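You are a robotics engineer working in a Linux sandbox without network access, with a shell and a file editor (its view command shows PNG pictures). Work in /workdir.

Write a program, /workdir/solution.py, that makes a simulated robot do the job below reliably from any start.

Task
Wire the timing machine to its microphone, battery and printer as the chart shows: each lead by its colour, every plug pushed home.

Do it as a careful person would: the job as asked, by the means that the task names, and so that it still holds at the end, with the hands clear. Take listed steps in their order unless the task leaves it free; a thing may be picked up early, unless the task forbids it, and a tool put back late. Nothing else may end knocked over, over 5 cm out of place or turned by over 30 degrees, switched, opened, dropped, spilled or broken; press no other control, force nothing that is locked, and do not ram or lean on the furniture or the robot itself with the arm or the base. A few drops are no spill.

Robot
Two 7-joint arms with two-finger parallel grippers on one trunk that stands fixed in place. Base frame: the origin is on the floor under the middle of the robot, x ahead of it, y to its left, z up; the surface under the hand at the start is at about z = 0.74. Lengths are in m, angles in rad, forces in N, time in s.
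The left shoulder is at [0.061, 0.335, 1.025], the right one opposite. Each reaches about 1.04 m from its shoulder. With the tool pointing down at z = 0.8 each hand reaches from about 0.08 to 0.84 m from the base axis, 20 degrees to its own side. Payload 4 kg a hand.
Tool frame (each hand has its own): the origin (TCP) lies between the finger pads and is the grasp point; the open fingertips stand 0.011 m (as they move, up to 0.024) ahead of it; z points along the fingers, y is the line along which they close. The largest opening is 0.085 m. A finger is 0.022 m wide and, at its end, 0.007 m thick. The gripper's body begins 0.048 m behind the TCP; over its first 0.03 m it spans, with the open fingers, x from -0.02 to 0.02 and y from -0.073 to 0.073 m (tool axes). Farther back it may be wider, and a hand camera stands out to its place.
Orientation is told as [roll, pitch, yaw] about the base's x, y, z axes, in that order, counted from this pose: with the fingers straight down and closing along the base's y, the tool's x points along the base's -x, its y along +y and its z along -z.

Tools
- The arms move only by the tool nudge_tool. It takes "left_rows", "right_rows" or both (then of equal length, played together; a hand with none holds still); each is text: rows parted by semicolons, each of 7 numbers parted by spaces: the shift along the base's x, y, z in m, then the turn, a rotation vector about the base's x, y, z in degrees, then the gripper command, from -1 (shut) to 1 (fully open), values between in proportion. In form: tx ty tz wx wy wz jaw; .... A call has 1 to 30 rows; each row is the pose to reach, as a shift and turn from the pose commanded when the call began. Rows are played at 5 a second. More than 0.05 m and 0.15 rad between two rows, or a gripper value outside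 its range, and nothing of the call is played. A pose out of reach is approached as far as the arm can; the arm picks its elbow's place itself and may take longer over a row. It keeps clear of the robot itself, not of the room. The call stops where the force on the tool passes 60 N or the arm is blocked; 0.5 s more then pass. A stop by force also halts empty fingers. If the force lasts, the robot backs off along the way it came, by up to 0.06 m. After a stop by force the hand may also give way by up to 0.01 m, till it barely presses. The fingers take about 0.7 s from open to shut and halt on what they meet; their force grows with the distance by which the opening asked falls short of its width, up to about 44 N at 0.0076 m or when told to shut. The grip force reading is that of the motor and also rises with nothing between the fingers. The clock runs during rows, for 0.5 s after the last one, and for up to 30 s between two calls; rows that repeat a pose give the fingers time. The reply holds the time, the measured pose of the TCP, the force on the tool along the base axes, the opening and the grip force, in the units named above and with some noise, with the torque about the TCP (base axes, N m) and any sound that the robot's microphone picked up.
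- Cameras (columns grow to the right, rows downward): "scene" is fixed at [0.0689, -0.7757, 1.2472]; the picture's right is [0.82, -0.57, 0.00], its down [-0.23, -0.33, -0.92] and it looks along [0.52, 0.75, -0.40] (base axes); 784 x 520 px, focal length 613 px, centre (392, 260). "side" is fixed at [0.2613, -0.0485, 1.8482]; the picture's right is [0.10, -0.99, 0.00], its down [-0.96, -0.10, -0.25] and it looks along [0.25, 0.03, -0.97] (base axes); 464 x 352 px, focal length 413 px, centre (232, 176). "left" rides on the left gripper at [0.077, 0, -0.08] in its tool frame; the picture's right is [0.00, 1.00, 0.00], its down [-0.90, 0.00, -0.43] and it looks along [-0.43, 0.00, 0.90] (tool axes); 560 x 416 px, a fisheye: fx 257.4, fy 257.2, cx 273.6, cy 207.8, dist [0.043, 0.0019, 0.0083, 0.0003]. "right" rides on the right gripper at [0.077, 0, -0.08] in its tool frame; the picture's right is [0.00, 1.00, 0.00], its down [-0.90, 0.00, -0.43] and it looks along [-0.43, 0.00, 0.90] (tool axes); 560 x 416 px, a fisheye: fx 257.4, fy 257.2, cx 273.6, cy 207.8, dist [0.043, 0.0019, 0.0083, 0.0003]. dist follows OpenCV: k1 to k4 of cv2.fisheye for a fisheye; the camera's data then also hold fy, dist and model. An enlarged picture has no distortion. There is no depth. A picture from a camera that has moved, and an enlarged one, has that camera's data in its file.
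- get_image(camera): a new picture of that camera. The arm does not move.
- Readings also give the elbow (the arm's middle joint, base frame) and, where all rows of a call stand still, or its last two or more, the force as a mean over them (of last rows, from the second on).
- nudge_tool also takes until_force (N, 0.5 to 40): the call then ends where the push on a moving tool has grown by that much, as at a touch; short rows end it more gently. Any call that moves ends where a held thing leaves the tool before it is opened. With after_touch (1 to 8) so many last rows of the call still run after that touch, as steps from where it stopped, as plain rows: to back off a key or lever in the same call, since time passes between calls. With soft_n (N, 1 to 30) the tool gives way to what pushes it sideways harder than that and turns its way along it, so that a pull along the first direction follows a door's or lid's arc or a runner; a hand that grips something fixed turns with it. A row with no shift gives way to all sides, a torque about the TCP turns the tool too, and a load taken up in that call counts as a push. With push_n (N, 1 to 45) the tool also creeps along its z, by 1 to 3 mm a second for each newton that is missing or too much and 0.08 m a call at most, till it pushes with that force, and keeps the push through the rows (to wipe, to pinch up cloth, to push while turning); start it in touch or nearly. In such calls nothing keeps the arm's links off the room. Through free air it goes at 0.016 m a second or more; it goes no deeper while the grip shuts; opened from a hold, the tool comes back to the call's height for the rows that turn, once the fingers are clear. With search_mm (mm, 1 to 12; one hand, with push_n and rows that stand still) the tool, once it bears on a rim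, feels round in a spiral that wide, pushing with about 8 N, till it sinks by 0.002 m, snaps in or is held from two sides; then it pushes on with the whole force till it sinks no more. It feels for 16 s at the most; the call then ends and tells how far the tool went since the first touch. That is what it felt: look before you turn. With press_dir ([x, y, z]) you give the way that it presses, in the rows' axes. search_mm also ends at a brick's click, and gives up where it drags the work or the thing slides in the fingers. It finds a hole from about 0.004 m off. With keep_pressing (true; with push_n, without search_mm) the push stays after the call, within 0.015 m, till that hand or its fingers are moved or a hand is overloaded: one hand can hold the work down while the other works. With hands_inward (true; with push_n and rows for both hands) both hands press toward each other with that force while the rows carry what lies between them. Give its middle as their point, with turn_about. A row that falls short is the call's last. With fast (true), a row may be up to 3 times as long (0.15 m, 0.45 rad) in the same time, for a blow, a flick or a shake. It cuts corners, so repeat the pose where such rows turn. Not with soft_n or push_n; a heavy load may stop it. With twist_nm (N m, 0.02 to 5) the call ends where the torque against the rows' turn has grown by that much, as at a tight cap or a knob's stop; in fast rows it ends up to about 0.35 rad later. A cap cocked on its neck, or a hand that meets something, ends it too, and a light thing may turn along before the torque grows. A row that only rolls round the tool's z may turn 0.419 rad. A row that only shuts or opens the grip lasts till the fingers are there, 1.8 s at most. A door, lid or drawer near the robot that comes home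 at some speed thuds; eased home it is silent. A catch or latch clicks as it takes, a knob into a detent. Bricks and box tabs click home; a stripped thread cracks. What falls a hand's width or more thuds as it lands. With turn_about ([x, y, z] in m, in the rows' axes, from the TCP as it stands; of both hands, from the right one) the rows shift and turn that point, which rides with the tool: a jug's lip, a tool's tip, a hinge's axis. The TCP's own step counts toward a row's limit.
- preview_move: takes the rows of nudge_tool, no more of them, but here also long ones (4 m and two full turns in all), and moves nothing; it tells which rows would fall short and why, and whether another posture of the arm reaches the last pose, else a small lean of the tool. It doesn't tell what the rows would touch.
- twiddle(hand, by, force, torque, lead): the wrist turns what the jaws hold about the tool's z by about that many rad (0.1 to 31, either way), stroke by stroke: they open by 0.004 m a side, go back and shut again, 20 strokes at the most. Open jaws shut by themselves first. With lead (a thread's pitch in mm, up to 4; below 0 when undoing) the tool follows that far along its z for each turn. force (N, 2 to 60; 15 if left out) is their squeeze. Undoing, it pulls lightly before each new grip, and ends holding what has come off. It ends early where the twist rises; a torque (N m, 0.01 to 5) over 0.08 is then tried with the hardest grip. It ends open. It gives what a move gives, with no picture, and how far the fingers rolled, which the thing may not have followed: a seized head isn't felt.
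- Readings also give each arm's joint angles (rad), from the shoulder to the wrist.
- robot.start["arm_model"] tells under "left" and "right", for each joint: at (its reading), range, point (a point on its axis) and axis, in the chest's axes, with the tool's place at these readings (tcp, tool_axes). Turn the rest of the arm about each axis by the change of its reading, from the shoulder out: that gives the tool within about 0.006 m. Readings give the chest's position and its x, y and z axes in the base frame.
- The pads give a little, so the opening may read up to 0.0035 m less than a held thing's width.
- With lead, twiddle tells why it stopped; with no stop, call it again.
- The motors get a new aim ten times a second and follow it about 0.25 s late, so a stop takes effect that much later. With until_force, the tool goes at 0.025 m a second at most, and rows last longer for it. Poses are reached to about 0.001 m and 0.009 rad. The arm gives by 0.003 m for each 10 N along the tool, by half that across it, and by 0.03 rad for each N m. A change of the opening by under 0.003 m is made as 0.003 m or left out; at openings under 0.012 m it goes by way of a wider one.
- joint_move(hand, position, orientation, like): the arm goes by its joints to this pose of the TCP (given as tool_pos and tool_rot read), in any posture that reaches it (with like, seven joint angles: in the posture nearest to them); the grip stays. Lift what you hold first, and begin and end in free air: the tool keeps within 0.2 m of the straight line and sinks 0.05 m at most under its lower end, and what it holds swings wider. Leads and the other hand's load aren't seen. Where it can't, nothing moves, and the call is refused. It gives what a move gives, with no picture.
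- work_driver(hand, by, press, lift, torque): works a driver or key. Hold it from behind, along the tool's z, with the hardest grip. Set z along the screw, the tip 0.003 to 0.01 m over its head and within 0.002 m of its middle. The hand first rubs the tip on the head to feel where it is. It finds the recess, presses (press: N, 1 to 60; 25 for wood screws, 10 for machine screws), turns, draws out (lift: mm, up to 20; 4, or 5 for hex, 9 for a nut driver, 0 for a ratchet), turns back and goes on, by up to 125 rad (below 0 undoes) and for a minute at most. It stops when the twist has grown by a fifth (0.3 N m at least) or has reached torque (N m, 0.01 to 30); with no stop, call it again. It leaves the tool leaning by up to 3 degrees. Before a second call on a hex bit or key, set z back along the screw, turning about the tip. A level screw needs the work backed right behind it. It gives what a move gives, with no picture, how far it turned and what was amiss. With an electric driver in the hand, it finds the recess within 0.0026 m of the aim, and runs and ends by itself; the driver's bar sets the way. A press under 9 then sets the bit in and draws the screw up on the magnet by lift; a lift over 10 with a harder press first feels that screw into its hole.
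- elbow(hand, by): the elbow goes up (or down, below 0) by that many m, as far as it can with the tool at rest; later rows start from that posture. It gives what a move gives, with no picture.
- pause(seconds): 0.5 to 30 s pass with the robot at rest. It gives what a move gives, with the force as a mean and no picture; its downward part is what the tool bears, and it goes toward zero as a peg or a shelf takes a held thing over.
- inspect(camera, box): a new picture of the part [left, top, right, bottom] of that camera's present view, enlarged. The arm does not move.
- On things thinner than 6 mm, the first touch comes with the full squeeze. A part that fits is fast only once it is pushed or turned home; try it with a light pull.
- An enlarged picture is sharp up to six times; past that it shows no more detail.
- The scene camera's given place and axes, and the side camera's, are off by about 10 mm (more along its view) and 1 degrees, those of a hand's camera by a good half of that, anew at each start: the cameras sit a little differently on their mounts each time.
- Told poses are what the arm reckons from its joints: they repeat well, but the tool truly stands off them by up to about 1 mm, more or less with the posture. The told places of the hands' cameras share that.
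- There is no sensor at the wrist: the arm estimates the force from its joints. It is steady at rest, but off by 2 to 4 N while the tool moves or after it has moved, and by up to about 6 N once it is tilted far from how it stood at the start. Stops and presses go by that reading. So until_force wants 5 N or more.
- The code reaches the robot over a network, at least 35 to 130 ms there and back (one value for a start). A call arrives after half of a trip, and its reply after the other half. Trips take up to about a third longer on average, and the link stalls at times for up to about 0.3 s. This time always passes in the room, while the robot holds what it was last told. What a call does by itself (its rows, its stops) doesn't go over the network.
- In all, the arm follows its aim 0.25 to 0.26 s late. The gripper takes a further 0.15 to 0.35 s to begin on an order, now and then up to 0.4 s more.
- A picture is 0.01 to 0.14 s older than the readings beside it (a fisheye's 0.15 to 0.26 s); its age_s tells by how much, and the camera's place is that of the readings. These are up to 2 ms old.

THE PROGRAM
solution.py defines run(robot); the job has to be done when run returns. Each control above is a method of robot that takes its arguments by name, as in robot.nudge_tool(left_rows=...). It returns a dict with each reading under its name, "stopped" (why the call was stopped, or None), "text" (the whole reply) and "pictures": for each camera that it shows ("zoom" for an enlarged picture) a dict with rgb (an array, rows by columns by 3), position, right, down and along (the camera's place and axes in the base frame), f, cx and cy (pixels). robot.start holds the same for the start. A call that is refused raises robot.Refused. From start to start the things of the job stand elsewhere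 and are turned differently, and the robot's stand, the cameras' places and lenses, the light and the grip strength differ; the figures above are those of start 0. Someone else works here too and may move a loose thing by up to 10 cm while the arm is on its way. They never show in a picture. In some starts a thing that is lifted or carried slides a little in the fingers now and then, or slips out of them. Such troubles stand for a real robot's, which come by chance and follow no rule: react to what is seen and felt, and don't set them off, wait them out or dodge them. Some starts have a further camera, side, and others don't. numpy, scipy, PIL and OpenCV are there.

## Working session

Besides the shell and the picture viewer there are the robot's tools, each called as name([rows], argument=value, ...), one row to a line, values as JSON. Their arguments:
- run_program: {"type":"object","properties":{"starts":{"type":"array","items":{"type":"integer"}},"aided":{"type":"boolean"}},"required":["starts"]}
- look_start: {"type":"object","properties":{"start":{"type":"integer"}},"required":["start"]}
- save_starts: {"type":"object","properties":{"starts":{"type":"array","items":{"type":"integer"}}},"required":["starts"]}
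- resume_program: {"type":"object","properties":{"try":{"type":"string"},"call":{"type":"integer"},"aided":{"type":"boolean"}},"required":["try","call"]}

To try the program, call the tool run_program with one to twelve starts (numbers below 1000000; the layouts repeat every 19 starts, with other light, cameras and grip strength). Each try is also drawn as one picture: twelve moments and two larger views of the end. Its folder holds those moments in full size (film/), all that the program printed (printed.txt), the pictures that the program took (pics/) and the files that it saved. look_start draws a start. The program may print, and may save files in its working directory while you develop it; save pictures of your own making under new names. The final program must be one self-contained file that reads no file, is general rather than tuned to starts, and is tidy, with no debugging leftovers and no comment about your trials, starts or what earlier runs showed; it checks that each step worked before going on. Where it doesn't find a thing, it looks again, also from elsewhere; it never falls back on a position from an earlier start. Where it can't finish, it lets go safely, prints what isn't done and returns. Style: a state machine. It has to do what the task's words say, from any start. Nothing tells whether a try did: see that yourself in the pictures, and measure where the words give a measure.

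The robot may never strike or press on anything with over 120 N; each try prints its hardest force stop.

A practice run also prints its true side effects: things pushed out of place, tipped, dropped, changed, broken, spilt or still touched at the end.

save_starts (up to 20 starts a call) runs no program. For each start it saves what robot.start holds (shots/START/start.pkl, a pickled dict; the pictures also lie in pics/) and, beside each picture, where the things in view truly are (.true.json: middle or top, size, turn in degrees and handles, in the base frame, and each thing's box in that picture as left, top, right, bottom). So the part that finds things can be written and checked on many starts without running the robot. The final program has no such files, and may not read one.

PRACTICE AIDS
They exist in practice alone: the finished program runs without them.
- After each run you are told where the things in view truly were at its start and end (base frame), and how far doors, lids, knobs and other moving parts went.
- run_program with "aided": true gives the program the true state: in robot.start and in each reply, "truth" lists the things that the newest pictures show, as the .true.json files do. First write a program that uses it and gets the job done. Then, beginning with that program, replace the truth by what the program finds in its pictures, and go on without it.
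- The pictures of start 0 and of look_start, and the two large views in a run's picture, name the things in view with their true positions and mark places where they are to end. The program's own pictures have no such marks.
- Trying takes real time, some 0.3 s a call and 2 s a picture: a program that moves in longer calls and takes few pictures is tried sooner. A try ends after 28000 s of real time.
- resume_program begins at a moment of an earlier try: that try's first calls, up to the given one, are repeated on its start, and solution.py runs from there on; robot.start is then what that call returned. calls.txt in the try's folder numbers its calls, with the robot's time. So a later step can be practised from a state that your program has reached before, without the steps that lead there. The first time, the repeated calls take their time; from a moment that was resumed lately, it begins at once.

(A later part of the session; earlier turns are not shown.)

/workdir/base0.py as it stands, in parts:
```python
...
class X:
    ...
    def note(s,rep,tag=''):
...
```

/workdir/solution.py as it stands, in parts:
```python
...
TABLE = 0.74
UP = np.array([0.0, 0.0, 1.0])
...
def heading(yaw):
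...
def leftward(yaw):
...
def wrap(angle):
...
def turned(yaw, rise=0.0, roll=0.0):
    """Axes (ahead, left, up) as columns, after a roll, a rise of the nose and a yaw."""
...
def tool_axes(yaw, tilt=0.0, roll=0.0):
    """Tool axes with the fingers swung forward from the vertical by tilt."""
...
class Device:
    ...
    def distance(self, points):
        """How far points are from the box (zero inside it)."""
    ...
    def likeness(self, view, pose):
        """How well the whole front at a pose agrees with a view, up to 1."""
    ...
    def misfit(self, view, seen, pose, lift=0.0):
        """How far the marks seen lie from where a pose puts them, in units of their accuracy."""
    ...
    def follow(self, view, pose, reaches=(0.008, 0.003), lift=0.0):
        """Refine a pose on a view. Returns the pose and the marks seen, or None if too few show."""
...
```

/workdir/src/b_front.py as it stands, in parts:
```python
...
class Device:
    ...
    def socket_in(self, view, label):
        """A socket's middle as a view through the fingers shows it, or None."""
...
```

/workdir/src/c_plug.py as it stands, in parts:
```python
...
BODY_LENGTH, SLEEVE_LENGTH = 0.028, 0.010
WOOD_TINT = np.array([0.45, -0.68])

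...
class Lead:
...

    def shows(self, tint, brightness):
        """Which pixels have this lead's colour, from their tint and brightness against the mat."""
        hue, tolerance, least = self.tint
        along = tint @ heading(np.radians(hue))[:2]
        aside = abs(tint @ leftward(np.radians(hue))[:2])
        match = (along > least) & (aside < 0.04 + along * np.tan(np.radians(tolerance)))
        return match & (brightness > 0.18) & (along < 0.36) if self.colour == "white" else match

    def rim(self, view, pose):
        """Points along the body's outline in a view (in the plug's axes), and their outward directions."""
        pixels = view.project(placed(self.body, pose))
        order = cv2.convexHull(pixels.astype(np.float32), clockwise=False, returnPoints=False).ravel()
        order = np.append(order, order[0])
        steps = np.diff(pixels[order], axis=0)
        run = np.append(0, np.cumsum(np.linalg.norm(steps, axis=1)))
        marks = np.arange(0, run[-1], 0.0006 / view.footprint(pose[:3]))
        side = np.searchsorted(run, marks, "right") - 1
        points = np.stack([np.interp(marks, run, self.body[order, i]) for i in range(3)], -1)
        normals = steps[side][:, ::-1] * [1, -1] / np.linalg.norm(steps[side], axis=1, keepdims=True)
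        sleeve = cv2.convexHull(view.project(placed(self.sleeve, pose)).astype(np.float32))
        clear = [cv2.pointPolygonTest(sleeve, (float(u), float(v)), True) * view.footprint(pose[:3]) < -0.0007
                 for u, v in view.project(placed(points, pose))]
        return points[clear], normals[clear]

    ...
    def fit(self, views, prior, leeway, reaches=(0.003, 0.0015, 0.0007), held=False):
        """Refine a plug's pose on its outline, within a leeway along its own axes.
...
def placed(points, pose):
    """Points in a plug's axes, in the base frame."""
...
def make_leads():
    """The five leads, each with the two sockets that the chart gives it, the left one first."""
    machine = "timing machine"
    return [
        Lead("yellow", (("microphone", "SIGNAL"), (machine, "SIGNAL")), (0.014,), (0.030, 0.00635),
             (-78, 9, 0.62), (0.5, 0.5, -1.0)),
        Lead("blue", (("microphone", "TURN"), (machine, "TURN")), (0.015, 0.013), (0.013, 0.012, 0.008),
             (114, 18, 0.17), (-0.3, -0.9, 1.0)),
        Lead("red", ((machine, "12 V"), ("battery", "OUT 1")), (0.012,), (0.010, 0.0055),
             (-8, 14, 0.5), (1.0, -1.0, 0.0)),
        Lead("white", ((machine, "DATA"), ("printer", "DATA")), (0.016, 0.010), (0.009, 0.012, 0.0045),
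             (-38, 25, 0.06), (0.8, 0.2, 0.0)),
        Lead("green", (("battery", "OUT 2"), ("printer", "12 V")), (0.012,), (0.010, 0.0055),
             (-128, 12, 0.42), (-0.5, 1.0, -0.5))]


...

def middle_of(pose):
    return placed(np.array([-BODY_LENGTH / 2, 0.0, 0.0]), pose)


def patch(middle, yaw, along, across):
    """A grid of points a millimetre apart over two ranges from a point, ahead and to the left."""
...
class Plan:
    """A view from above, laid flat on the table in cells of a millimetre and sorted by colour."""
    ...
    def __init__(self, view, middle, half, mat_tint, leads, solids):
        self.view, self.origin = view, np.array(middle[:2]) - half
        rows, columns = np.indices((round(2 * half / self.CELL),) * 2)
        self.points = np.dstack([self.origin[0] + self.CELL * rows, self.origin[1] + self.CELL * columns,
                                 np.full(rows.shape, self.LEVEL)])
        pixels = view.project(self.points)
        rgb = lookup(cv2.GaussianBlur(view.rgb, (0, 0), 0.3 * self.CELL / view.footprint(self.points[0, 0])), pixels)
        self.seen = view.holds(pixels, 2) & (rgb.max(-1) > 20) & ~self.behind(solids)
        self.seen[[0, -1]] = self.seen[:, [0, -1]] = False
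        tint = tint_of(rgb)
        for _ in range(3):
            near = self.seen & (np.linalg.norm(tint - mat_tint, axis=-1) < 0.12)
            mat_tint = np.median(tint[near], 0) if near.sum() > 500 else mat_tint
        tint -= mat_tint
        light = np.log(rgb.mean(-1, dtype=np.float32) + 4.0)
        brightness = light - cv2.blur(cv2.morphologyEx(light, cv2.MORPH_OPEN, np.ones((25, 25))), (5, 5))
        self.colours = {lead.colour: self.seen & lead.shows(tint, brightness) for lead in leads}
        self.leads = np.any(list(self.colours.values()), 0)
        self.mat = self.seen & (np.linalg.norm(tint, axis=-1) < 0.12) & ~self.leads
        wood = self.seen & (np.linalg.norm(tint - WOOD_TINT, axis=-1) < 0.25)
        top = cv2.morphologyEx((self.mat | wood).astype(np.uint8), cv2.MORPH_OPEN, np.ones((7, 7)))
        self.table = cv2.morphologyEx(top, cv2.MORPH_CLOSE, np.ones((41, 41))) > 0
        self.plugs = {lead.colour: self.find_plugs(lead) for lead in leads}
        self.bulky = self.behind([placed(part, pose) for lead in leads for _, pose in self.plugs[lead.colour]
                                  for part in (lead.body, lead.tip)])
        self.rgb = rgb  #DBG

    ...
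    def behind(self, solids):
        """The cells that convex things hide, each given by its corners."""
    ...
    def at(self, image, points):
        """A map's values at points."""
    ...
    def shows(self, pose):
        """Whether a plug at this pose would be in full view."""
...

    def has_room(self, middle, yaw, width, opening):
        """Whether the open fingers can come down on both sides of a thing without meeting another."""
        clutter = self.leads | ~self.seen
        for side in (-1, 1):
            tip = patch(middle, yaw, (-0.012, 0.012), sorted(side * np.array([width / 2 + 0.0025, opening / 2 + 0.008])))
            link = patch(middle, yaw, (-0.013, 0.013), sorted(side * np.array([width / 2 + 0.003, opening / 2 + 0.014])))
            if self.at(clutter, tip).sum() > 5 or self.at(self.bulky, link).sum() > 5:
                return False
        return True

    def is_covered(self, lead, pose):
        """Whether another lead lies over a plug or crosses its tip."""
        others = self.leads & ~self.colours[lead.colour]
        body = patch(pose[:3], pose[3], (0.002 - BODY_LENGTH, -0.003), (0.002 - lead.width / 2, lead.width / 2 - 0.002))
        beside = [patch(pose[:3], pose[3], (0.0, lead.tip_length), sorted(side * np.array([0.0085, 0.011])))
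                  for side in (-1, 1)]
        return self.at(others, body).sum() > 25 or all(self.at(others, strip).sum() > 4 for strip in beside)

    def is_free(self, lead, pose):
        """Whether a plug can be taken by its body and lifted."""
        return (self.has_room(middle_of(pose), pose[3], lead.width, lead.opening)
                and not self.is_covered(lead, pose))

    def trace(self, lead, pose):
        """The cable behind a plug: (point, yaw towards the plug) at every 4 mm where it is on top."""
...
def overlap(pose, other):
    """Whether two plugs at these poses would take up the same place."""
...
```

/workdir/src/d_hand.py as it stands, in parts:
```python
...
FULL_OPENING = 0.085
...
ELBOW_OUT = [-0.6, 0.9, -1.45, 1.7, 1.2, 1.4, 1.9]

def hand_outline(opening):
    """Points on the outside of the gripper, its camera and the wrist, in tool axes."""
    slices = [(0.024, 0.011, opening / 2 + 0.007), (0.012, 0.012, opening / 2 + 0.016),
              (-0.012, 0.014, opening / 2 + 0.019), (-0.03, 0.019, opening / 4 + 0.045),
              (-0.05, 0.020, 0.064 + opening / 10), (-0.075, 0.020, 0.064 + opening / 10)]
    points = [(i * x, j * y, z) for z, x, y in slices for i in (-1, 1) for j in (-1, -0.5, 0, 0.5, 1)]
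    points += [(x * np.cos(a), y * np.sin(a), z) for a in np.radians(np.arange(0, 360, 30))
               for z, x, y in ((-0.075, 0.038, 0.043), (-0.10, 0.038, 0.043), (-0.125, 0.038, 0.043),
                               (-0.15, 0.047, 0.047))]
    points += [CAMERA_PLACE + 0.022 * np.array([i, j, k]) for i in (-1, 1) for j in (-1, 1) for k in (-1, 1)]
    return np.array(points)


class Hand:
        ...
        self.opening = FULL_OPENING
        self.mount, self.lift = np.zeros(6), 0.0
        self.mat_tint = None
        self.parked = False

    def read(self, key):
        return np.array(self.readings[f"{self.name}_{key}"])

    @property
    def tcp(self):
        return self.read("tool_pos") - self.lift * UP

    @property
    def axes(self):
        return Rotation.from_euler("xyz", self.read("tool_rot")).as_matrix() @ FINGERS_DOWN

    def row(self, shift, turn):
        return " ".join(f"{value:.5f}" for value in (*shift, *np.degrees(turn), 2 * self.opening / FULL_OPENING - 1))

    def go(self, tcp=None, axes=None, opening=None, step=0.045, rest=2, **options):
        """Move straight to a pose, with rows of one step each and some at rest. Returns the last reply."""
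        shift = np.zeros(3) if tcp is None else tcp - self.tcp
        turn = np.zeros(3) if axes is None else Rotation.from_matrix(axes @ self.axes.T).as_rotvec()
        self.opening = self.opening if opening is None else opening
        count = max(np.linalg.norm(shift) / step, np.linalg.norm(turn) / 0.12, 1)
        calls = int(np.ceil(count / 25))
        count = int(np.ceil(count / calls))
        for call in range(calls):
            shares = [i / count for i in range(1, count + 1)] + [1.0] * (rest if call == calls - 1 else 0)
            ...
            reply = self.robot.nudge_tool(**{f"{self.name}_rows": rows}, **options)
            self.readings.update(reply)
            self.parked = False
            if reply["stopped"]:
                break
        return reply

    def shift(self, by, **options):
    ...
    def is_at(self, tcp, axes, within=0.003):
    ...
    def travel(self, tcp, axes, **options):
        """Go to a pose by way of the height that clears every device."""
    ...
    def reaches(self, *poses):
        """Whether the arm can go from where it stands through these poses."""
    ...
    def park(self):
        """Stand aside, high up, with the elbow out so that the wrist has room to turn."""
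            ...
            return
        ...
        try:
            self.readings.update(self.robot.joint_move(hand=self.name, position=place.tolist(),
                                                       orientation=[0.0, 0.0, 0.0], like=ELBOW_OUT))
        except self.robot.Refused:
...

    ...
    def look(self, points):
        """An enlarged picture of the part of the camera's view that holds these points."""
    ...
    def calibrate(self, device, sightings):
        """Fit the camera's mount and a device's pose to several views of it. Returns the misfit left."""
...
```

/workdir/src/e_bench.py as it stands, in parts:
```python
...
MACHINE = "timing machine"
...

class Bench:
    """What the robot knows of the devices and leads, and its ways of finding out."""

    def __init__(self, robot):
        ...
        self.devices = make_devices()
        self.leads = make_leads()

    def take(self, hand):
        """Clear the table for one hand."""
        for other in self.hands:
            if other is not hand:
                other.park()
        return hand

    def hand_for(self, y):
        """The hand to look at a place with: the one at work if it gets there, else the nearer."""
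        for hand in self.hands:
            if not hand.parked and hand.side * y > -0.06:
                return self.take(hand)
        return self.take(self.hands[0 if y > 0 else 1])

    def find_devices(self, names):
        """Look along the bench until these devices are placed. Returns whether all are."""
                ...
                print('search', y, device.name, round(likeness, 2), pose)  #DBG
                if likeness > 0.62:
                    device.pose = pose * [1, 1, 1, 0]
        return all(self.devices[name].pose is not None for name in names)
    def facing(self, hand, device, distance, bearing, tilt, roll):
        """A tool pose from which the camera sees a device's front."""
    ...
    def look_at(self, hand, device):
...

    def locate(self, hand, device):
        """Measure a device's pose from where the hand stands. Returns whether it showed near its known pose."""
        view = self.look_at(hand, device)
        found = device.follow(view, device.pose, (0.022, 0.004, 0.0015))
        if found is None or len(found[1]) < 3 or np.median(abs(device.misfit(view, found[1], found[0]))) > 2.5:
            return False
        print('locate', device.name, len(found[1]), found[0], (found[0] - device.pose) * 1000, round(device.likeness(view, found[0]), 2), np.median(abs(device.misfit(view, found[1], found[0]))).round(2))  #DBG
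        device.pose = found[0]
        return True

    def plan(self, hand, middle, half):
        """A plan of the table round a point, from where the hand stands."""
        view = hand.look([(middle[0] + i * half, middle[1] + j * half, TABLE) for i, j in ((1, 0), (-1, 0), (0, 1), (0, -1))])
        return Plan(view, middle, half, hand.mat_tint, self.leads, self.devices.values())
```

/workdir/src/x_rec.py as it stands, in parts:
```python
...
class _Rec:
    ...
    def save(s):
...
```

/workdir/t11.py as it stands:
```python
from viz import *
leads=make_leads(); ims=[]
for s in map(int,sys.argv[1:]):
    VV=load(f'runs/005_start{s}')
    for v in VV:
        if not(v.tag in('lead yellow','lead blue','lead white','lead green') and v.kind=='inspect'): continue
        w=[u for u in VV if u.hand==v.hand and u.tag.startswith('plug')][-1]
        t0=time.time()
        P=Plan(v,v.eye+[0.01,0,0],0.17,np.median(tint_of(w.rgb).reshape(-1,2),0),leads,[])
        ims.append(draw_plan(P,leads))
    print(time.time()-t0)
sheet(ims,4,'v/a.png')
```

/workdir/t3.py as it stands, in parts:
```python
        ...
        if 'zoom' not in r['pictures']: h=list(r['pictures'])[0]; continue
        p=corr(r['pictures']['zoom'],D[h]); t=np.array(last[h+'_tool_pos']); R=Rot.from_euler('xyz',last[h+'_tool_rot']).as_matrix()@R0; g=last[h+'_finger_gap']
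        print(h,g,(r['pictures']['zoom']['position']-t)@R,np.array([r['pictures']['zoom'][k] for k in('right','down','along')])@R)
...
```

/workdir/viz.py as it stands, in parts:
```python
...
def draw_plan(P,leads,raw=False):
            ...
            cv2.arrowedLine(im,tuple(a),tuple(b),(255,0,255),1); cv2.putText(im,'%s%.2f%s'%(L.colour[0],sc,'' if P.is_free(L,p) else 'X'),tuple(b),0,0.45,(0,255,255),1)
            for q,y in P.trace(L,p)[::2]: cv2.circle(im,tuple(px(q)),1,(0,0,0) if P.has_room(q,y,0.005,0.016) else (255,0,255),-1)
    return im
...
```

View /workdir/v/a.png

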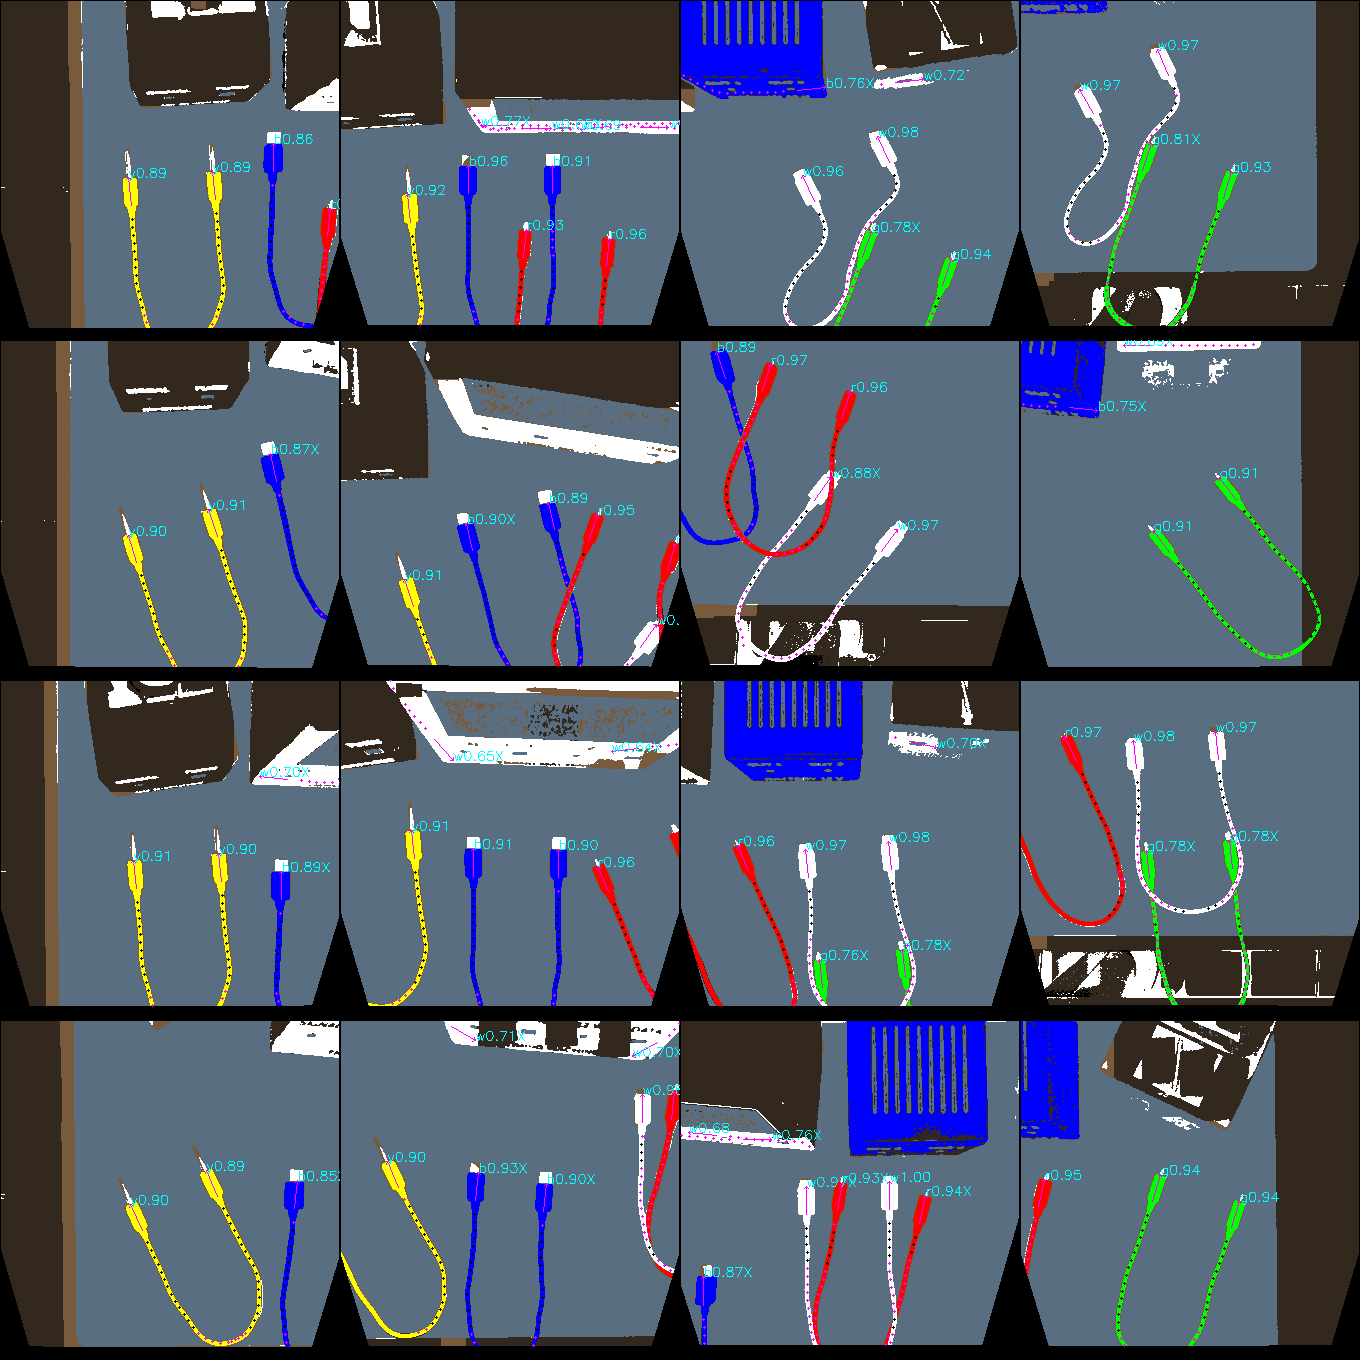

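```bash
cd /workdir; python - <<'E'
s=open('/workdir/src/c_plug.py').read()
old=s[s.index('    def shows(self, tint'):s.index('    def rim(')]
new='''    def shows(self, tint, brightness):
        """Which pixels have this lead's colour, from their tint and brightness against the mat."""
        match = has_hue(tint, *self.tint)
        return match & (brightness > 0.18) if self.colour == "white" else match

'''
s=s.replace(old,new)
s=s.replace("(-78, 9, 0.62),","(-78, 9, 0.62, 3.0),").replace("(114, 18, 0.17),","(114, 18, 0.17, 3.0),").replace("(-8, 14, 0.5),","(-8, 14, 0.5, 3.0),").replace("(-38, 25, 0.06),","(-38, 25, 0.06, 0.36),").replace("(-128, 12, 0.42),","(-128, 12, 0.42, 3.0),")
s=s.replace("WOOD_TINT = np.array([0.45, -0.68])","WOOD_TINT = (-52, 10, 0.45, 1.2)")
s=s.replace("(np.linalg.norm(tint - WOOD_TINT, axis=-1) < 0.25)","has_hue(tint, *WOOD_TINT)")
s=s.replace('''def middle_of(''','''def has_hue(tint, hue, tolerance, least, most):
    """Which tints lie in a wedge, given by its angle and half width in degrees and its range of strength."""
    along, aside = tint @ heading(np.radians(hue))[:2], tint @ leftward(np.radians(hue))[:2]
    return (along > least) & (along < most) & (abs(aside) < 0.04 + along * np.tan(np.radians(tolerance)))


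def middle_of(''')
old=s[s.index('    def has_room('):s.index('    def is_covered(')]
new='''    def has_room(self, middle, yaw, opening, own):
        """Whether the open fingers can come down on both sides of a thing without meeting another."""
        foreign = cv2.dilate(self.behind([own]).astype(np.uint8), np.ones((5, 5))) == 0
        tips = patch(middle, yaw, (-0.012, 0.012), (-opening / 2 - 0.008, opening / 2 + 0.008))
        links = patch(middle, yaw, (-0.012, 0.012), (-opening / 2 - 0.013, opening / 2 + 0.013))
        return (self.at((self.leads | ~self.seen) & foreign, tips).sum() < 10
                and self.at(self.bulky & foreign, links).sum() < 10)

'''
s=s.replace(old,new)
s=s.replace('''        return (self.has_room(middle_of(pose), pose[3], lead.width, lead.opening)
                and not self.is_covered(lead, pose))''','''        own = placed(np.vstack([lead.body, lead.sleeve, lead.tip]), pose)
        return self.has_room(middle_of(pose), pose[3], lead.opening, own) and not self.is_covered(lead, pose)

    def holds_on(self, lead, pose):
        """The places behind a plug where the fingers can take its cable alone: (point, yaw towards the plug)."""
        path = self.trace(lead, pose)
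        holds = []
        for i in range(3, len(path) - 3):
            point, ahead = path[i][0], path[i - 3][0] - path[i + 3][0]
            own = [spot + side * leftward(yaw) for spot, yaw in path[max(i - 4, 0):i + 5] for side in (-0.002, 0.002)]
            yaw = np.arctan2(ahead[1], ahead[0])
            if self.at(self.table, point[None])[0] > 0.5 and self.has_room(point, yaw, CABLE_OPENING, np.array(own)):
                holds.append((point, yaw))
        return holds''')
s=s.replace("WOOD_TINT = (","CABLE_OPENING = 0.014\nWOOD_TINT = (")
open('/workdir/src/c_plug.py','w').write(s)

s=open('/workdir/viz.py').read()
s=s.replace("            for q,y in P.trace(L,p)[::2]: cv2.circle(im,tuple(px(q)),1,(0,0,0) if P.has_room(q,y,0.005,0.016) else (255,0,255),-1)","            for q,y in P.holds_on(L,p): cv2.circle(im,tuple(px(q)),1,(0,0,0),-1)")
open('/workdir/viz.py','w').write(s)

s=open('/workdir/src/d_hand.py').read()
s=s.replace('''def hand_outline(''','''def fingertip_reach(tilt):
    """How far the shut fingertips stand ahead of the tool point, and how far below it."""
    return (0.024 * np.sin(tilt) + 0.011 * np.cos(tilt), 0.024 * np.cos(tilt) + 0.011 * abs(np.sin(tilt)))


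def hand_outline(''')
s=s.replace('''    def row(self''','''    @property
    def force(self):
        return np.array(self.readings.get(f"{self.name}_mean force", self.read("contact_force")))

    def slack(self, *poses):
        """How much room the arm has at the worst of these poses, before it is fully folded or stretched."""
        shoulder = np.array([0.061, 0.335 * self.side, 1.025])
        lengths = np.array([np.linalg.norm(tcp - 0.31 * axes[:, 2] - shoulder) for tcp, axes in poses])
        return min(lengths.min() - 0.25, 0.715 - lengths.max())

    def row(self''')
s=s.replace('''            self.readings.update(reply)
            self.parked''','''            self.note(reply)
            self.parked''')
s=s.replace('''self.readings.update(self.robot.joint_move(hand=self.name, position=place.tolist(),
                                                       orientation=[0.0, 0.0, 0.0], like=ELBOW_OUT))''','''self.note(self.robot.joint_move(hand=self.name, position=place.tolist(),
                                            orientation=[0.0, 0.0, 0.0], like=ELBOW_OUT))''')
s=s.replace('''    def read(self''','''    def note(self, reply):
        self.readings.clear()
        self.readings.update(reply)

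    def read(self''')
open('/workdir/src/d_hand.py','w').write(s)

s=open('/workdir/src/e_bench.py').read()
s=s.replace('''class Bench:''','''@dataclass
class Sighting:
    """A loose plug as last seen."""
    pose: np.ndarray
    score: float
    free: bool


class Bench:''')
s=s.replace('''        self.leads = make_leads()
''','''        self.leads = make_leads()
        self.plugged = {lead: set() for lead in self.leads}
        self.loose = {lead: [] for lead in self.leads}

    def open_ends(self, lead):
        return [end for end in (0, 1) if end not in self.plugged[lead]]

    def seat(self, lead, end):
        """The pose of a plug that is home in one of its lead's sockets."""
        name, label = lead.sockets[end]
        return np.array([*self.devices[name].socket(label), self.devices[name].pose[2], 0.0])

    def clearance(self, tcp, axes, opening):
        """How near the hand at a pose comes to a device."""
        points = tcp + hand_outline(opening) @ axes.T
        return min(device.distance(points).min() for device in self.devices.values())
''')
s=s.replace('''                if likeness > 0.62:
''','''                if likeness > 0.62 and not any(other.pose is not None and np.hypot(*(other.pose - pose)[:2]) < 0.07
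                                               for other in self.devices.values()):
''')
old=s[s.index('    def locate('):]
new='''    def locate(self, hand, device):
        """Measure a device's pose with one hand, looking further if it has moved. Returns whether it was found."""
        for stance in LOCATING_VIEWS:
            self.take(hand).travel(*self.facing(hand, device, *stance), opening=FULL_OPENING)
            view = self.look_at(hand, device)
            found = device.follow(view, device.pose, (0.02, 0.004, 0.0015))
            if found is not None and len(found[1]) >= 3 and device.likeness(view, found[0]) > 0.4:
                dbg('locate', device.name, len(found[1]), found[0], (found[0] - device.pose) * 1000, device.likeness(view, found[0]), np.median(abs(device.misfit(view, found[1], found[0]))))  #DBG
                device.pose = found[0] * [1, 1, 1, 0]
                return True
            dbg('NOT LOCATED', device.name, found)  #DBG
            last = device.pose
            if not self.find_devices([device.name]):
                device.pose = last
        return False

    def look_down(self, hand, place, height):
        """Hold a hand's camera over a place, as nearly as the arm allows."""
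        for tilt, ahead in ((0, 0.0), (-10, 0.0), (0, 0.04), (-15, 0.04), (-20, 0.08)):
            axes = tool_axes(0.0, np.radians(tilt))
            tcp = hand.below(np.array([place[0] + ahead, place[1], TABLE + height]), axes)
            if hand.slack((tcp, axes)) > 0.005:
                break
        self.take(hand).travel(tcp, axes)

    def survey(self, hand, middle, half):
        """Make a plan of the table round a point from where a hand stands, and note the plugs in it."""
        view = hand.look([(middle[0] + i * half, middle[1] + j * half, TABLE)
                          for i, j in ((1, 0), (-1, 0), (0, 1), (0, -1))])
        solids = [device.corners() for device in self.devices.values()]
        solids += [placed(np.vstack([lead.body, lead.sleeve]), self.seat(lead, end))
                   for lead in self.leads for end in self.plugged[lead]]
        plan = Plan(view, middle, half, hand.mat_tint, self.leads, solids)
        for lead in self.leads:
            fresh = [Sighting(pose, score, plan.is_free(lead, pose))
                     for score, pose in plan.plugs[lead.colour] if plan.shows(pose)]
            stale = [old for old in self.loose[lead]
                     if not plan.shows(old.pose) and not any(overlap(old.pose, new.pose) for new in fresh)]
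            self.loose[lead] = sorted(fresh + stale, key=lambda plug: -plug.score)[:len(self.open_ends(lead))]
        dbg('survey', hand.name, middle[:2], [(lead.colour, s.pose[[0, 1, 3]].round(3).tolist(), round(s.score, 2), s.free) for lead in self.leads for s in self.loose[lead]], plan=plan)  #DBG
        return plan
'''
s=s.replace(old,new)
s=s.replace('''

@dataclass''','''LOCATING_VIEWS = [(0.19, 0, 20, 0), (0.19, 0, 20, 0), (0.17, 20, 15, 0), (0.17, -20, 15, 0)]


@dataclass''',1)
s=s.replace("print(","dbg(")
open('/workdir/src/e_bench.py','w').write(s)
E
cat > src/f_job.py <<'E'


# ---------------------------------------------------------------- the job

GRIP_TILTS = np.radians([20, 27, 15])
CARRY_HEIGHT = 0.070
SIGHTING_GAP = 0.020
STIFFNESS = 1700.0
MOST_TRIES = 10


class State(Enum):
    PREPARE = auto()
    SCAN = auto()
    CHOOSE = auto()
    INSPECT = auto()
    GRASP = auto()
    CARRY = auto()
    AIM = auto()
    PUSH = auto()
    RELEASE = auto()
    PUT_DOWN = auto()
    FREE = auto()
    CHECK = auto()
    FINISH = auto()
    DONE = auto()


def grip_pose(plug, tilt, floor=TABLE):
    """The tool pose that holds a plug by its body, with the fingertips just over the floor under it."""
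    ahead, below = fingertip_reach(tilt)
    tcp = plug[:3] - (ahead + 0.003) * heading(plug[3])
    return np.array([*tcp[:2], floor + below + 0.0012]), tool_axes(plug[3], tilt)


def backed(plug, by, up=0.0):
    """A plug's pose, drawn back along its heading and raised."""
    return plug + np.append(up * UP - by * heading(plug[3]), [0.0, 0.0])


class Hold:
    """How a plug sits in a hand."""

    def __init__(self, hand, plug):
        self.hand = hand
        self.offset = (plug[:3] - hand.tcp) @ hand.axes
        self.tilt = -hand.read("tool_rot")[1] - plug[4]

    @property
    def plug(self):
        """The plug's pose now."""
        _, pitch, yaw = self.hand.read("tool_rot")
        return np.array([*(self.hand.tcp + self.hand.axes @ self.offset), yaw, -pitch - self.tilt])

    def tool_for(self, plug):
        """The tool pose that brings the plug to a pose."""
        axes = tool_axes(plug[3], self.tilt + plug[4])
        return plug[:3] - axes @ self.offset, axes


class Wiring:
    """The state machine. Each state does one step, checks it, and names the next."""

    def __init__(self, robot):
        self.bench = Bench(robot)
        self.tries = {(lead, end): 0 for lead in self.bench.leads for end in (0, 1)}
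        self.scans = self.checks = 0
        self.lead = self.end = self.hand = self.plug = self.tilt = self.plan = self.overhead = None
        self.hold = self.target = None
        self.problem = None

    def run(self):
        state = State.PREPARE
        while state is not State.DONE:
            dbg('==', state.name, self.lead and self.lead.colour, self.end, self.hand and self.hand.name, tag=state.name + ' ' + (self.lead.colour if self.lead else ''))  #DBG
            state = getattr(self, state.name.lower())()

    @property
    def device(self):
        return self.bench.devices[self.lead.sockets[self.end][0]]

    def prepare(self):
        """Find the devices and learn where the cameras sit."""
        bench = self.bench
        for hand in bench.hands:
            hand.park()
        if not bench.find_devices(list(bench.devices)):
            self.problem = "a device was not found"
            return State.FINISH
        for hand in sorted(bench.hands, key=lambda hand: hand.parked):
            if not (bench.calibrate(hand) or bench.find_devices([MACHINE]) and bench.calibrate(hand)):
                self.problem = f"the {hand.name} camera could not be calibrated"
                return State.FINISH
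            for name in ("microphone",) if hand.side > 0 else ("battery", "printer"):
                if not bench.locate(hand, bench.devices[name]):
                    self.problem = f"the {name} could not be located"
                    return State.FINISH
        return State.SCAN

    def unseen(self):
        """The leads with a loose plug whose place is not known."""
        bench = self.bench
        return [lead for lead in bench.leads if len(bench.loose[lead]) < len(bench.open_ends(lead))
                and any(self.tries[lead, end] < MOST_TRIES for end in bench.open_ends(lead))]

    def scan(self):
        """Look down on the table, from ever more places, until every loose plug has been seen."""
        bench = self.bench
        self.scans += 1
        fronts = np.array([device.pose[:2] for device in bench.devices.values()])
        outside = fronts[[0, -1]] + [[0.0, 0.14], [0.0, -0.14]]
        rounds = [fronts - [0.15, 0.0], np.vstack([outside - [0.13, 0.0], fronts - [0.26, 0.0]]),
                  np.vstack([fronts, outside]) - [0.03, 0.05]]
        for places in rounds:
            places = list(places)
            while places and self.unseen():
                wanted = [bench.seat(lead, end)[1] for lead in self.unseen() for end in bench.open_ends(lead)]
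                working = [hand.tcp[1] for hand in bench.hands if not hand.parked] or [0.0]
                places.sort(key=lambda p: min(abs(p[1] - y) for y in wanted) + 0.5 * abs(p[1] - working[0]))
                place = places.pop(0)
                hand = bench.hand_for(place[1])
                bench.look_down(hand, place, 0.33)
                bench.survey(hand, place, 0.19)
        return State.CHOOSE

    def choose(self):
        """Pick the next plug and its socket."""
        bench = self.bench
        options = []
        for lead in bench.leads:
            plugs, ends = sorted(bench.loose[lead], key=lambda plug: -plug.pose[1]), bench.open_ends(lead)
            if len(plugs) == 1:
                ends = [min(ends, key=lambda end: abs(bench.seat(lead, end)[1] - plugs[0].pose[1]))]
            for plug, end in zip(plugs, ends):
                if self.tries[lead, end] < MOST_TRIES:
                    options.append((self.effort(lead, end, plug), lead, end, plug.pose))
        if self.unseen() and self.scans < (1 if options else 3):
            return State.SCAN
        if not options:
            return State.CHECK
        dbg([(round(o[0], 1), o[1].colour, o[2]) for o in options])  #DBG
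        _, self.lead, self.end, self.plug = min(options, key=lambda option: option[0])
        self.tries[self.lead, self.end] += 1
        self.scans = 0
        ways = self.ways(self.lead, self.end, self.plug)
        self.hand = ways[0][0] if ways else bench.hand_for(self.plug[1])
        return State.INSPECT

    def effort(self, lead, end, plug):
        """How much speaks against doing this plug next."""
        bench = self.bench
        ways = self.ways(lead, end, plug.pose)
        effort = 3.0 * self.tries[lead, end] + 10.0 * (not plug.free) + 4.0 * (not ways)
        effort += 1.0 * bool(ways and ways[0][0].parked) - 3.0 * len(bench.plugged[lead])
        for other in bench.loose[lead]:
            if other is not plug:
                spread = (bench.seat(lead, end)[1] - other.pose[1]) * (1 if end == 0 else -1)
                effort += 100.0 * max(0.07 - spread, 0.0)
        ends = [backed(bench.seat(lead, end), by)[:2] for end, by in ((0, 0.03), (0, 0.22), (1, 0.22), (1, 0.03))]
        t = np.linspace(0, 1, 30)[:, None]
        arc = (1 - t) ** 3 * ends[0] + 3 * t * (1 - t) ** 2 * ends[1] + 3 * t * t * (1 - t) * ends[2] + t ** 3 * ends[3]
        for other in bench.leads:
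            for sighting in bench.loose[other] if other is not lead else ():
                effort += 1.5 * (np.linalg.norm(arc - middle_of(sighting.pose)[:2], axis=1).min() < 0.03)
        return effort

    def route(self, lead, end, plug, tilt):
        """The tool poses of taking a plug from the table, carrying it and pushing it home."""
        seat = self.bench.seat(lead, end)
        level = seat[2] - lead.thickness / 2
        before = backed(seat, lead.tip_length + SIGHTING_GAP)
        return [grip_pose(plug, tilt), grip_pose(plug, tilt, TABLE + CARRY_HEIGHT),
                grip_pose(before, tilt, TABLE + CARRY_HEIGHT), grip_pose(before, tilt, level),
                grip_pose(seat, tilt, level)]

    def ways(self, lead, end, plug):
        """The hands and tilts with which a plug can go straight to its socket, the best first."""
        if abs(plug[3]) > np.radians(80):
            return []
        ways = []
        for rank, tilt in enumerate(GRIP_TILTS):
            poses = self.route(lead, end, plug, tilt)
            if min(self.bench.clearance(*pose, lead.opening) for pose in poses) > 0.002:
                ways += [(rank + 0.4 * hand.parked - min(hand.slack(*poses), 0.04) * 20, hand, tilt)
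                         for hand in self.bench.hands if hand.slack(*poses) > 0]
        return [way[1:] for way in sorted(ways, key=lambda way: way[0])]

    def inspect(self):
        """Measure the socket, then the plug from straight above, and see whether it can be taken."""
        bench, hand, lead = self.bench, self.hand, self.lead
        if not bench.locate(hand, self.device):
            return State.CHOOSE
        middle = middle_of(self.plug)
        bench.look_down(hand, middle, 0.28)
        self.plan = bench.survey(hand, middle + [0.01, 0.0, 0.0], 0.16)
        near = [plug for plug in bench.loose[lead] if np.linalg.norm(middle_of(plug.pose) - middle) < 0.03]
        if not near:
            return State.CHOOSE
        self.overhead = hand.look([middle_of(near[0].pose) + [i * 0.045, j * 0.045, 0] for i in (-1, 1) for j in (-1, 1)])
        self.plug, share = lead.fit([self.overhead], near[0].pose, np.array([0.003, 0.003, 0.0002, 0.2, 0.01]))
        free = self.plan.is_free(lead, self.plug)
        dbg('overhead', self.plug, share, free, fit=(self.overhead, lead, self.plug, False))  #DBG
        if share < 0.3:
            bench.loose[lead].remove(near[0])
            return State.CHOOSE
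        tilts = [tilt for way, tilt in self.ways(lead, self.end, self.plug) if way is hand]
        if free and share > 0.5:
            for self.tilt in tilts:
                if hand.reaches(*self.route(lead, self.end, self.plug, self.tilt)):
                    return State.GRASP
        return State.FREE

    def grasp(self):
        """Look once more from just above the plug, close on its body and see how it sits."""
        hand, lead = self.hand, self.lead
        hand.travel(*grip_pose(self.plug, self.tilt, TABLE + 0.05), opening=lead.opening)
        hand.go(*grip_pose(self.plug, self.tilt, TABLE + 0.025), step=0.01)
        view = self.look_at_plug(self.plug)
        plug, share = lead.fit([self.overhead, view], self.plug, np.array([0.002, 0.002, 0.002, 0.1, 0.1]),
                               (0.004, 0.002, 0.0007))
        dbg('two views', plug, (plug - self.plug) * 1000, share, fit=(view, lead, plug, False))  #DBG
        if share < 0.4:
            return State.CHOOSE
        if not self.descend(*grip_pose(plug, self.tilt)):
            return State.FREE
        hand.go(opening=0.0)
        gap = hand.read("finger_gap")
        self.hold = Hold(hand, plug)
        view = self.look_at_plug(self.hold.plug)
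        plug, share = lead.fit([view], self.hold.plug, np.array([0.0005, 0.002, 0.0004, 0.003, 0.02]), held=True)
        dbg('closed', gap, plug, (plug - self.hold.plug) * 1000, share, fit=(view, lead, plug, True))  #DBG
        if abs(gap - lead.grip_width) > 0.0012 or share < 0.4:
            hand.go(opening=lead.opening + 0.004)
            return State.CHOOSE
        self.hold = Hold(hand, plug)
        self.forget(plug)
        return State.CARRY

    def look_at_plug(self, plug, *more):
        corners = [(s, t, 0.0) for s in (-0.045, 0.012) for t in (-0.016, 0.016)]
        return self.hand.look([*placed(np.array(corners), plug), *more])

    def descend(self, tcp, axes):
        """Lower the open fingers to a pose. Returns whether they got there without meeting anything."""
        hand = self.hand
        hand.go(np.array([*tcp[:2], hand.tcp[2]]), axes)
        hand.go(tcp + 0.006 * UP, axes, step=0.004, until_force=9)
        if hand.tcp[2] < tcp[2] + 0.008:
            hand.go(tcp, axes, step=0.0015, until_force=7)
        dbg('descend', (hand.tcp - tcp) * 1000, hand.force)  #DBG
        return hand.tcp[2] < tcp[2] + 0.0015

    def forget(self, plug):
        """Drop the sighting of a plug that is being moved."""
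        self.bench.loose[self.lead] = [old for old in self.bench.loose[self.lead] if not overlap(old.pose, plug)]

    def has_plug(self):
        return abs(self.hand.read("finger_gap") - self.lead.grip_width) < 0.002

    def convey(self, tcp, axes):
        """Carry a load level to a pose, drawing back first if a device is in the way."""
        hand = self.hand
        start = hand.tcp
        for back in (0.0, 0.02, 0.04, 0.07, 0.10):
            x = min(start[0], tcp[0]) - back
            corners = [start, np.array([x, *start[1:]]), np.array([x, *tcp[1:]]), tcp] if back else [start, tcp]
            path = [a + share * (b - a) for a, b in zip(corners, corners[1:]) for share in np.linspace(0, 1, 8)]
            room = [min(self.bench.clearance(point, turn, 0.06) for turn in (hand.axes, axes)) for point in path]
            if min(room) > min(0.025, room[0] - 0.002, room[-1] - 0.002):
                break
        for corner in corners[1:]:
            hand.go(corner, axes if corner[1] == tcp[1] else hand.axes, step=0.015, until_force=15)

    def carry(self):
        """Lift the plug and bring it in front of its socket, where the camera sees past it."""
        hand, lead = self.hand, self.lead
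        before = backed(self.bench.seat(lead, self.end), lead.tip_length + SIGHTING_GAP)
        before[:3] += 0.36 * (self.hold.offset[1] - hand.mount[0]) * -leftward(before[3])
        tcp, axes = self.hold.tool_for(before)
        raised = (TABLE + CARRY_HEIGHT - before[2]) * UP
        hand.go(np.array([*hand.tcp[:2], (tcp + raised)[2]]), step=0.012, rest=0)
        if self.has_plug():
            self.convey(tcp + raised, axes)
        if self.has_plug() and hand.is_at(tcp + raised, axes, 0.01):
            hand.go(tcp, axes, step=0.01, until_force=10)
        dbg('carried', hand.read('finger_gap'), (hand.tcp - tcp) * 1000, hand.force)  #DBG
        if not self.has_plug():
            return State.CHOOSE
        return State.AIM if hand.is_at(tcp, axes) else State.PUT_DOWN

    def aim(self):
        """See plug and socket in one picture, and set the tip right before the hole."""
        hand, lead = self.hand, self.lead
        self.target = self.bench.seat(lead, self.end)
        view = self.look_at_plug(self.hold.plug, self.target[:3] + 0.012 * UP)
        plug, share = lead.fit([view], self.hold.plug, np.array([0.0005, 0.002, 0.0005, 0.003, 0.03]), held=True)
        socket = self.device.socket_in(view, lead.sockets[self.end][1])
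        dbg('aim plug', (plug - self.hold.plug) * 1000, share, 'socket', None if socket is None else (socket - self.target[:3]) * 1000, self.device.score, fit=(view, lead, plug, True))  #DBG
        if share < 0.4 or socket is None:
            return State.PUT_DOWN
        self.hold = Hold(hand, plug)
        self.target[:3] = socket
        self.place(backed(self.target, lead.tip_length + 0.003))
        return State.PUSH

    def place(self, plug):
        """Bring the held plug to a pose as exactly as the arm can."""
        tip = np.array([self.lead.tip_length, 0.0, 0.0])
        self.hand.go(*self.hold.tool_for(plug), step=0.005)
        for _ in range(3):
            miss = placed(tip, plug) - placed(tip, self.hold.plug)
            if np.linalg.norm(np.cross(miss, heading(plug[3]))) < 0.00025:
                break
            self.hand.shift(miss)
        dbg('placed', miss * 1000, (plug - self.hold.plug) * 1000)  #DBG

    def depth(self):
        """How far the tip is past the device's front."""
        return (self.hold.plug - self.target)[:3] @ heading(self.target[3]) + self.lead.tip_length

    def push(self):
        """Push straight in, in small steps, until the plug snaps home."""
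        hand, lead = self.hand, self.lead
        ahead = heading(self.target[3])
        self.rest_force, home = hand.force, False
        for _ in range(70):
            load = (self.rest_force - hand.force) @ ahead
            step = 0.003 if self.depth() > 0.004 and load < 4 else 0.0015
            reply = hand.shift(step * ahead)
            load = (self.rest_force - hand.force) @ ahead
            dbg('  push %.1f' % (self.depth() * 1000), ((self.hold.plug - self.target)[:3] @ turned(self.target[3]))[1:] * 1000, (self.rest_force - hand.force) @ turned(self.target[3]), reply.get('heard', ''))  #DBG
            if home:
                break
            home = "snap" in str(reply.get("heard"))
            if not home and (self.depth() < 0.0015 and load > 8 or self.depth() > lead.tip_length + 0.008 or load > 48):
                break
        if not home:
            hand.shift(-(self.depth() + 0.01 + load / STIFFNESS) * ahead, step=0.004)
            return State.PUT_DOWN
        return State.RELEASE

    def release(self):
        """Take the load off, let go and draw away."""
        hand, lead = self.hand, self.lead
        ahead = heading(self.target[3])
        load = (self.rest_force - hand.force) @ ahead
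        hand.shift(-max(load - 3.0, 0.0) / STIFFNESS * 0.8 * ahead, step=0.003)
        dbg('unloaded %.1f' % (self.depth() * 1000), (self.rest_force - hand.force) @ turned(self.target[3]))  #DBG
        hand.go(opening=lead.opening + 0.002)
        hand.shift(0.03 * UP - 0.004 * ahead, step=0.01, rest=0)
        hand.shift(0.03 * UP - 0.02 * ahead, rest=0)
        self.bench.plugged[lead].add(self.end)
        return State.CHOOSE

    def put_down(self):
        """Lay the held plug on the table, to take it afresh."""
        hand, lead = self.hand, self.lead
        plug = backed(self.hold.plug, 0.03)
        hand.go(*self.hold.tool_for(plug), step=0.01, until_force=12)
        hand.go(np.array([*hand.tcp[:2], TABLE + fingertip_reach(self.tilt)[1] + 0.002]), step=0.005, until_force=7)
        self.bench.loose[lead].append(Sighting(self.hold.plug, 1.0, True))
        hand.go(opening=lead.opening)
        return State.CHOOSE

    def free(self):
        """Move a plug that is hemmed in or out of reach to a clear place, by its body or by its cable."""
        bench, hand, lead, plug = self.bench, self.hand, self.lead, self.plug
        holds = [(point, yaw, CABLE_OPENING) for point, yaw in self.plan.holds_on(lead, plug)]
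        if self.plan.is_free(lead, plug) and self.tries[lead, self.end] % 3:
            holds.insert(0, (middle_of(plug), plug[3], lead.opening))
        goal = self.clear_place()
        turn = Rotation.from_rotvec(wrap(goal[3] - plug[3]) * UP).as_matrix()
        dbg('free', plug, goal, len(holds))  #DBG
        for point, yaw, opening in holds[:12]:
            for tilt in np.radians([0, 20, -10]):
                axes = tool_axes(wrap(2 * yaw) / 2 if abs(yaw) > 1.9 else yaw, tilt)
                tcp = np.array([*(point - 0.024 * axes[:, 2])[:2], TABLE + fingertip_reach(tilt)[1] + 0.0008])
                drawn = tcp + 0.01 * UP - (0.045 if self.plan.is_covered(lead, plug) else 0.005) * heading(plug[3])
                there = np.array([*(goal[:3] + turn @ (tcp - plug[:3]))[:2], tcp[2]])
                poses = [(tcp, axes), (drawn, axes), (there + 0.045 * UP, turn @ axes), (there, turn @ axes)]
                if (hand.slack(*poses) > 0 and min(bench.clearance(*pose, opening) for pose in poses) > 0.004
                        and hand.reaches(*poses)):
                    dbg('free by', point, yaw, opening, tilt)  #DBG
                    self.relay(poses, opening, goal)
                    return State.CHOOSE
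        dbg('NO HOLD')  #DBG
        return State.CHOOSE

    def clear_place(self):
        """The best pose nearby to lay the plug at: with room round it, in easy reach and towards its socket."""
        bench, plan, lead, plug = self.bench, self.plan, self.lead, self.plug
        moving = plan.colours[lead.colour] & (np.linalg.norm(plan.points - middle_of(plug), axis=-1) < 0.09)
        moving |= cv2.dilate(plan.behind([placed(lead.tip, plug)]).astype(np.uint8), np.ones((7, 7))) > 0
        room = cv2.distanceTransform((plan.table & plan.seen & ~(plan.leads & ~moving)).astype(np.uint8), cv2.DIST_L2, 5)
        yaw = plug[3] + np.clip(np.clip(plug[3], -0.3, 0.3) - plug[3], -1.2, 1.2)
        spots = plan.points[::8, ::8].reshape(-1, 3)
        clear = np.min([plan.at(room, spots + s * heading(yaw)) * plan.CELL + spare
                        for s, spare in ((lead.tip_length, 0.012), (0.0, 0.0), (-0.014, 0.0), (-0.028, 0.0),
                                         (-0.045, 0.012))], 0)
        seat = backed(bench.seat(lead, self.end), 0.08)
        moved = np.linalg.norm(spots - plug[:3], axis=1)
        costs = moved + 0.6 * np.linalg.norm(spots - seat[:3], axis=1) - 10 * np.minimum(clear, 0.032) + (moved < 0.015)
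        goals = [np.array([*spots[i, :2], plug[2], yaw, 0.0]) for i in np.argsort(costs)[:250]]
        easy = (goal for goal in goals if any(
            hand.slack(*self.route(lead, self.end, goal, tilt)[:2]) > 0.01
            for hand, tilt in self.ways(lead, self.end, goal)))
        return next(easy, goals[0])

    def relay(self, poses, opening, goal):
        """Take hold at the first of four tool poses, draw out, cross over and lay down at the last."""
        hand = self.hand
        (tcp, axes), (drawn, _), (over, turned_axes), (there, _) = poses
        hand.travel(tcp + 0.045 * UP, axes, opening=opening)
        if not self.descend(tcp, axes):
            return
        hand.go(opening=0.0)
        dbg('relay gap', hand.read('finger_gap'))  #DBG
        hand.go(drawn, step=0.008, until_force=12)
        hand.go(np.array([*hand.tcp[:2], over[2]]), step=0.01, rest=0)
        self.convey(over, turned_axes)
        hand.go(np.array([*hand.tcp[:2], there[2] + 0.001]), step=0.005, until_force=7)
        hand.go(opening=opening + 0.002)
        self.forget(self.plug)
        self.bench.loose[self.lead].append(Sighting(goal, 1.0, True))
        self.tries[self.lead, self.end] -= 0.5

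    def check(self):
        """Look at every socket; a plug that is no longer home is done again."""
        bench = self.bench
        self.checks += 1
        for name, device in bench.devices.items():
            hand = bench.hand_for(device.pose[1])
            if not bench.locate(hand, device):
                continue
            for lead in bench.leads:
                for end in [end for end in bench.plugged[lead] if lead.sockets[end][0] == name]:
                    seat = bench.seat(lead, end)
                    view = hand.look(placed(np.array([(s, t, 0.0) for s in (-0.05, 0.02) for t in (-0.03, 0.03)]), seat))
                    plug, share = lead.fit([view], seat, np.array([0.003, 0.001, 0.0002, 0.02, 0.02]))
                    dbg('check', lead.colour, end, (plug - seat)[:3] @ turned(seat[3]) * 1000, (plug - seat)[3:], share, fit=(view, lead, plug, False))  #DBG
        return State.FINISH

    def finish(self):
        """Take the hands clear and report what is not done."""
        for hand in self.bench.hands:
            hand.park()
        if self.problem:
            print(f"Stopped: {self.problem}.")
        left = [f"{lead.colour} lead at {' '.join(lead.sockets[end])}"
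                for lead in self.bench.leads for end in self.bench.open_ends(lead)]
        print("Not done: " + "; ".join(left) + "." if left else "All ten plugs are home.")
        return State.DONE
E
cat > src/x_run.py <<'E'


import traceback as _tb
_R = None; _OUT = []; _FITS = []
def dbg(*a, tag=None, plan=None, fit=None):
    if tag is not None: _R.tag = tag
    f = lambda x: ('%.4f' % x if isinstance(x, (float, np.floating)) else np.array2string(x, precision=3, suppress_small=True, max_line_width=300) if isinstance(x, np.ndarray) else str(x))
    _OUT.append('%d ' % (len(_R.log) - 1) + ' '.join(f(x) for x in a))
    if fit is not None: v, l, p, h = fit; _FITS.append(('fit', len(_R.log) - 1, a[0], v.picture['f'], v.tcp, v.axes, v.eye, v.frame, l.colour, p, h))
    if plan is not None:
        im = np.zeros_like(plan.rgb); im[plan.seen] = (50, 40, 30); im[plan.seen & plan.table] = (120, 90, 60); im[plan.mat] = (90, 110, 130)
        for c, m in plan.colours.items(): im[m] = {'yellow': (255, 255, 0), 'blue': (0, 0, 255), 'red': (255, 0, 0), 'white': (255, 255, 255), 'green': (0, 255, 0)}[c]
        _FITS.append(('plan', len(_R.log) - 1, cv2.imencode('.png', im)[1], plan.origin, plan.plugs, plan.view.eye))
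def run(robot):
    global _R
    _R = robot = _Rec(robot); del _OUT[:], _FITS[:]
    w = Wiring(robot)
    try:
        w.run()
    except Exception:
        _OUT.append(_tb.format_exc()); print(_tb.format_exc()[-600:])
    finally:
        b = w.bench; robot.save()
        open('dbg.txt', 'w').write('\n'.join(_OUT) + '\n')
        _pickle.dump(dict(mount={h.name: h.mount for h in b.hands}, lift={h.name: h.lift for h in b.hands}, tint={h.name: h.mat_tint for h in b.hands}, dev={n: d.pose for n, d in b.devices.items()}, fits=_FITS), open('notes.pkl', 'wb'))
E
cat > mk.sh <<'E'
#!/bin/sh
cd /workdir; cat src/[a-f]_*.py src/x_rec.py src/x_run.py "$@" > solution.py; python -c "import solution"
E
chmod +x mk.sh; ./mk.sh; python t11.py 6 9
```

```text
0.8534731864929199
0.5209355354309082
```

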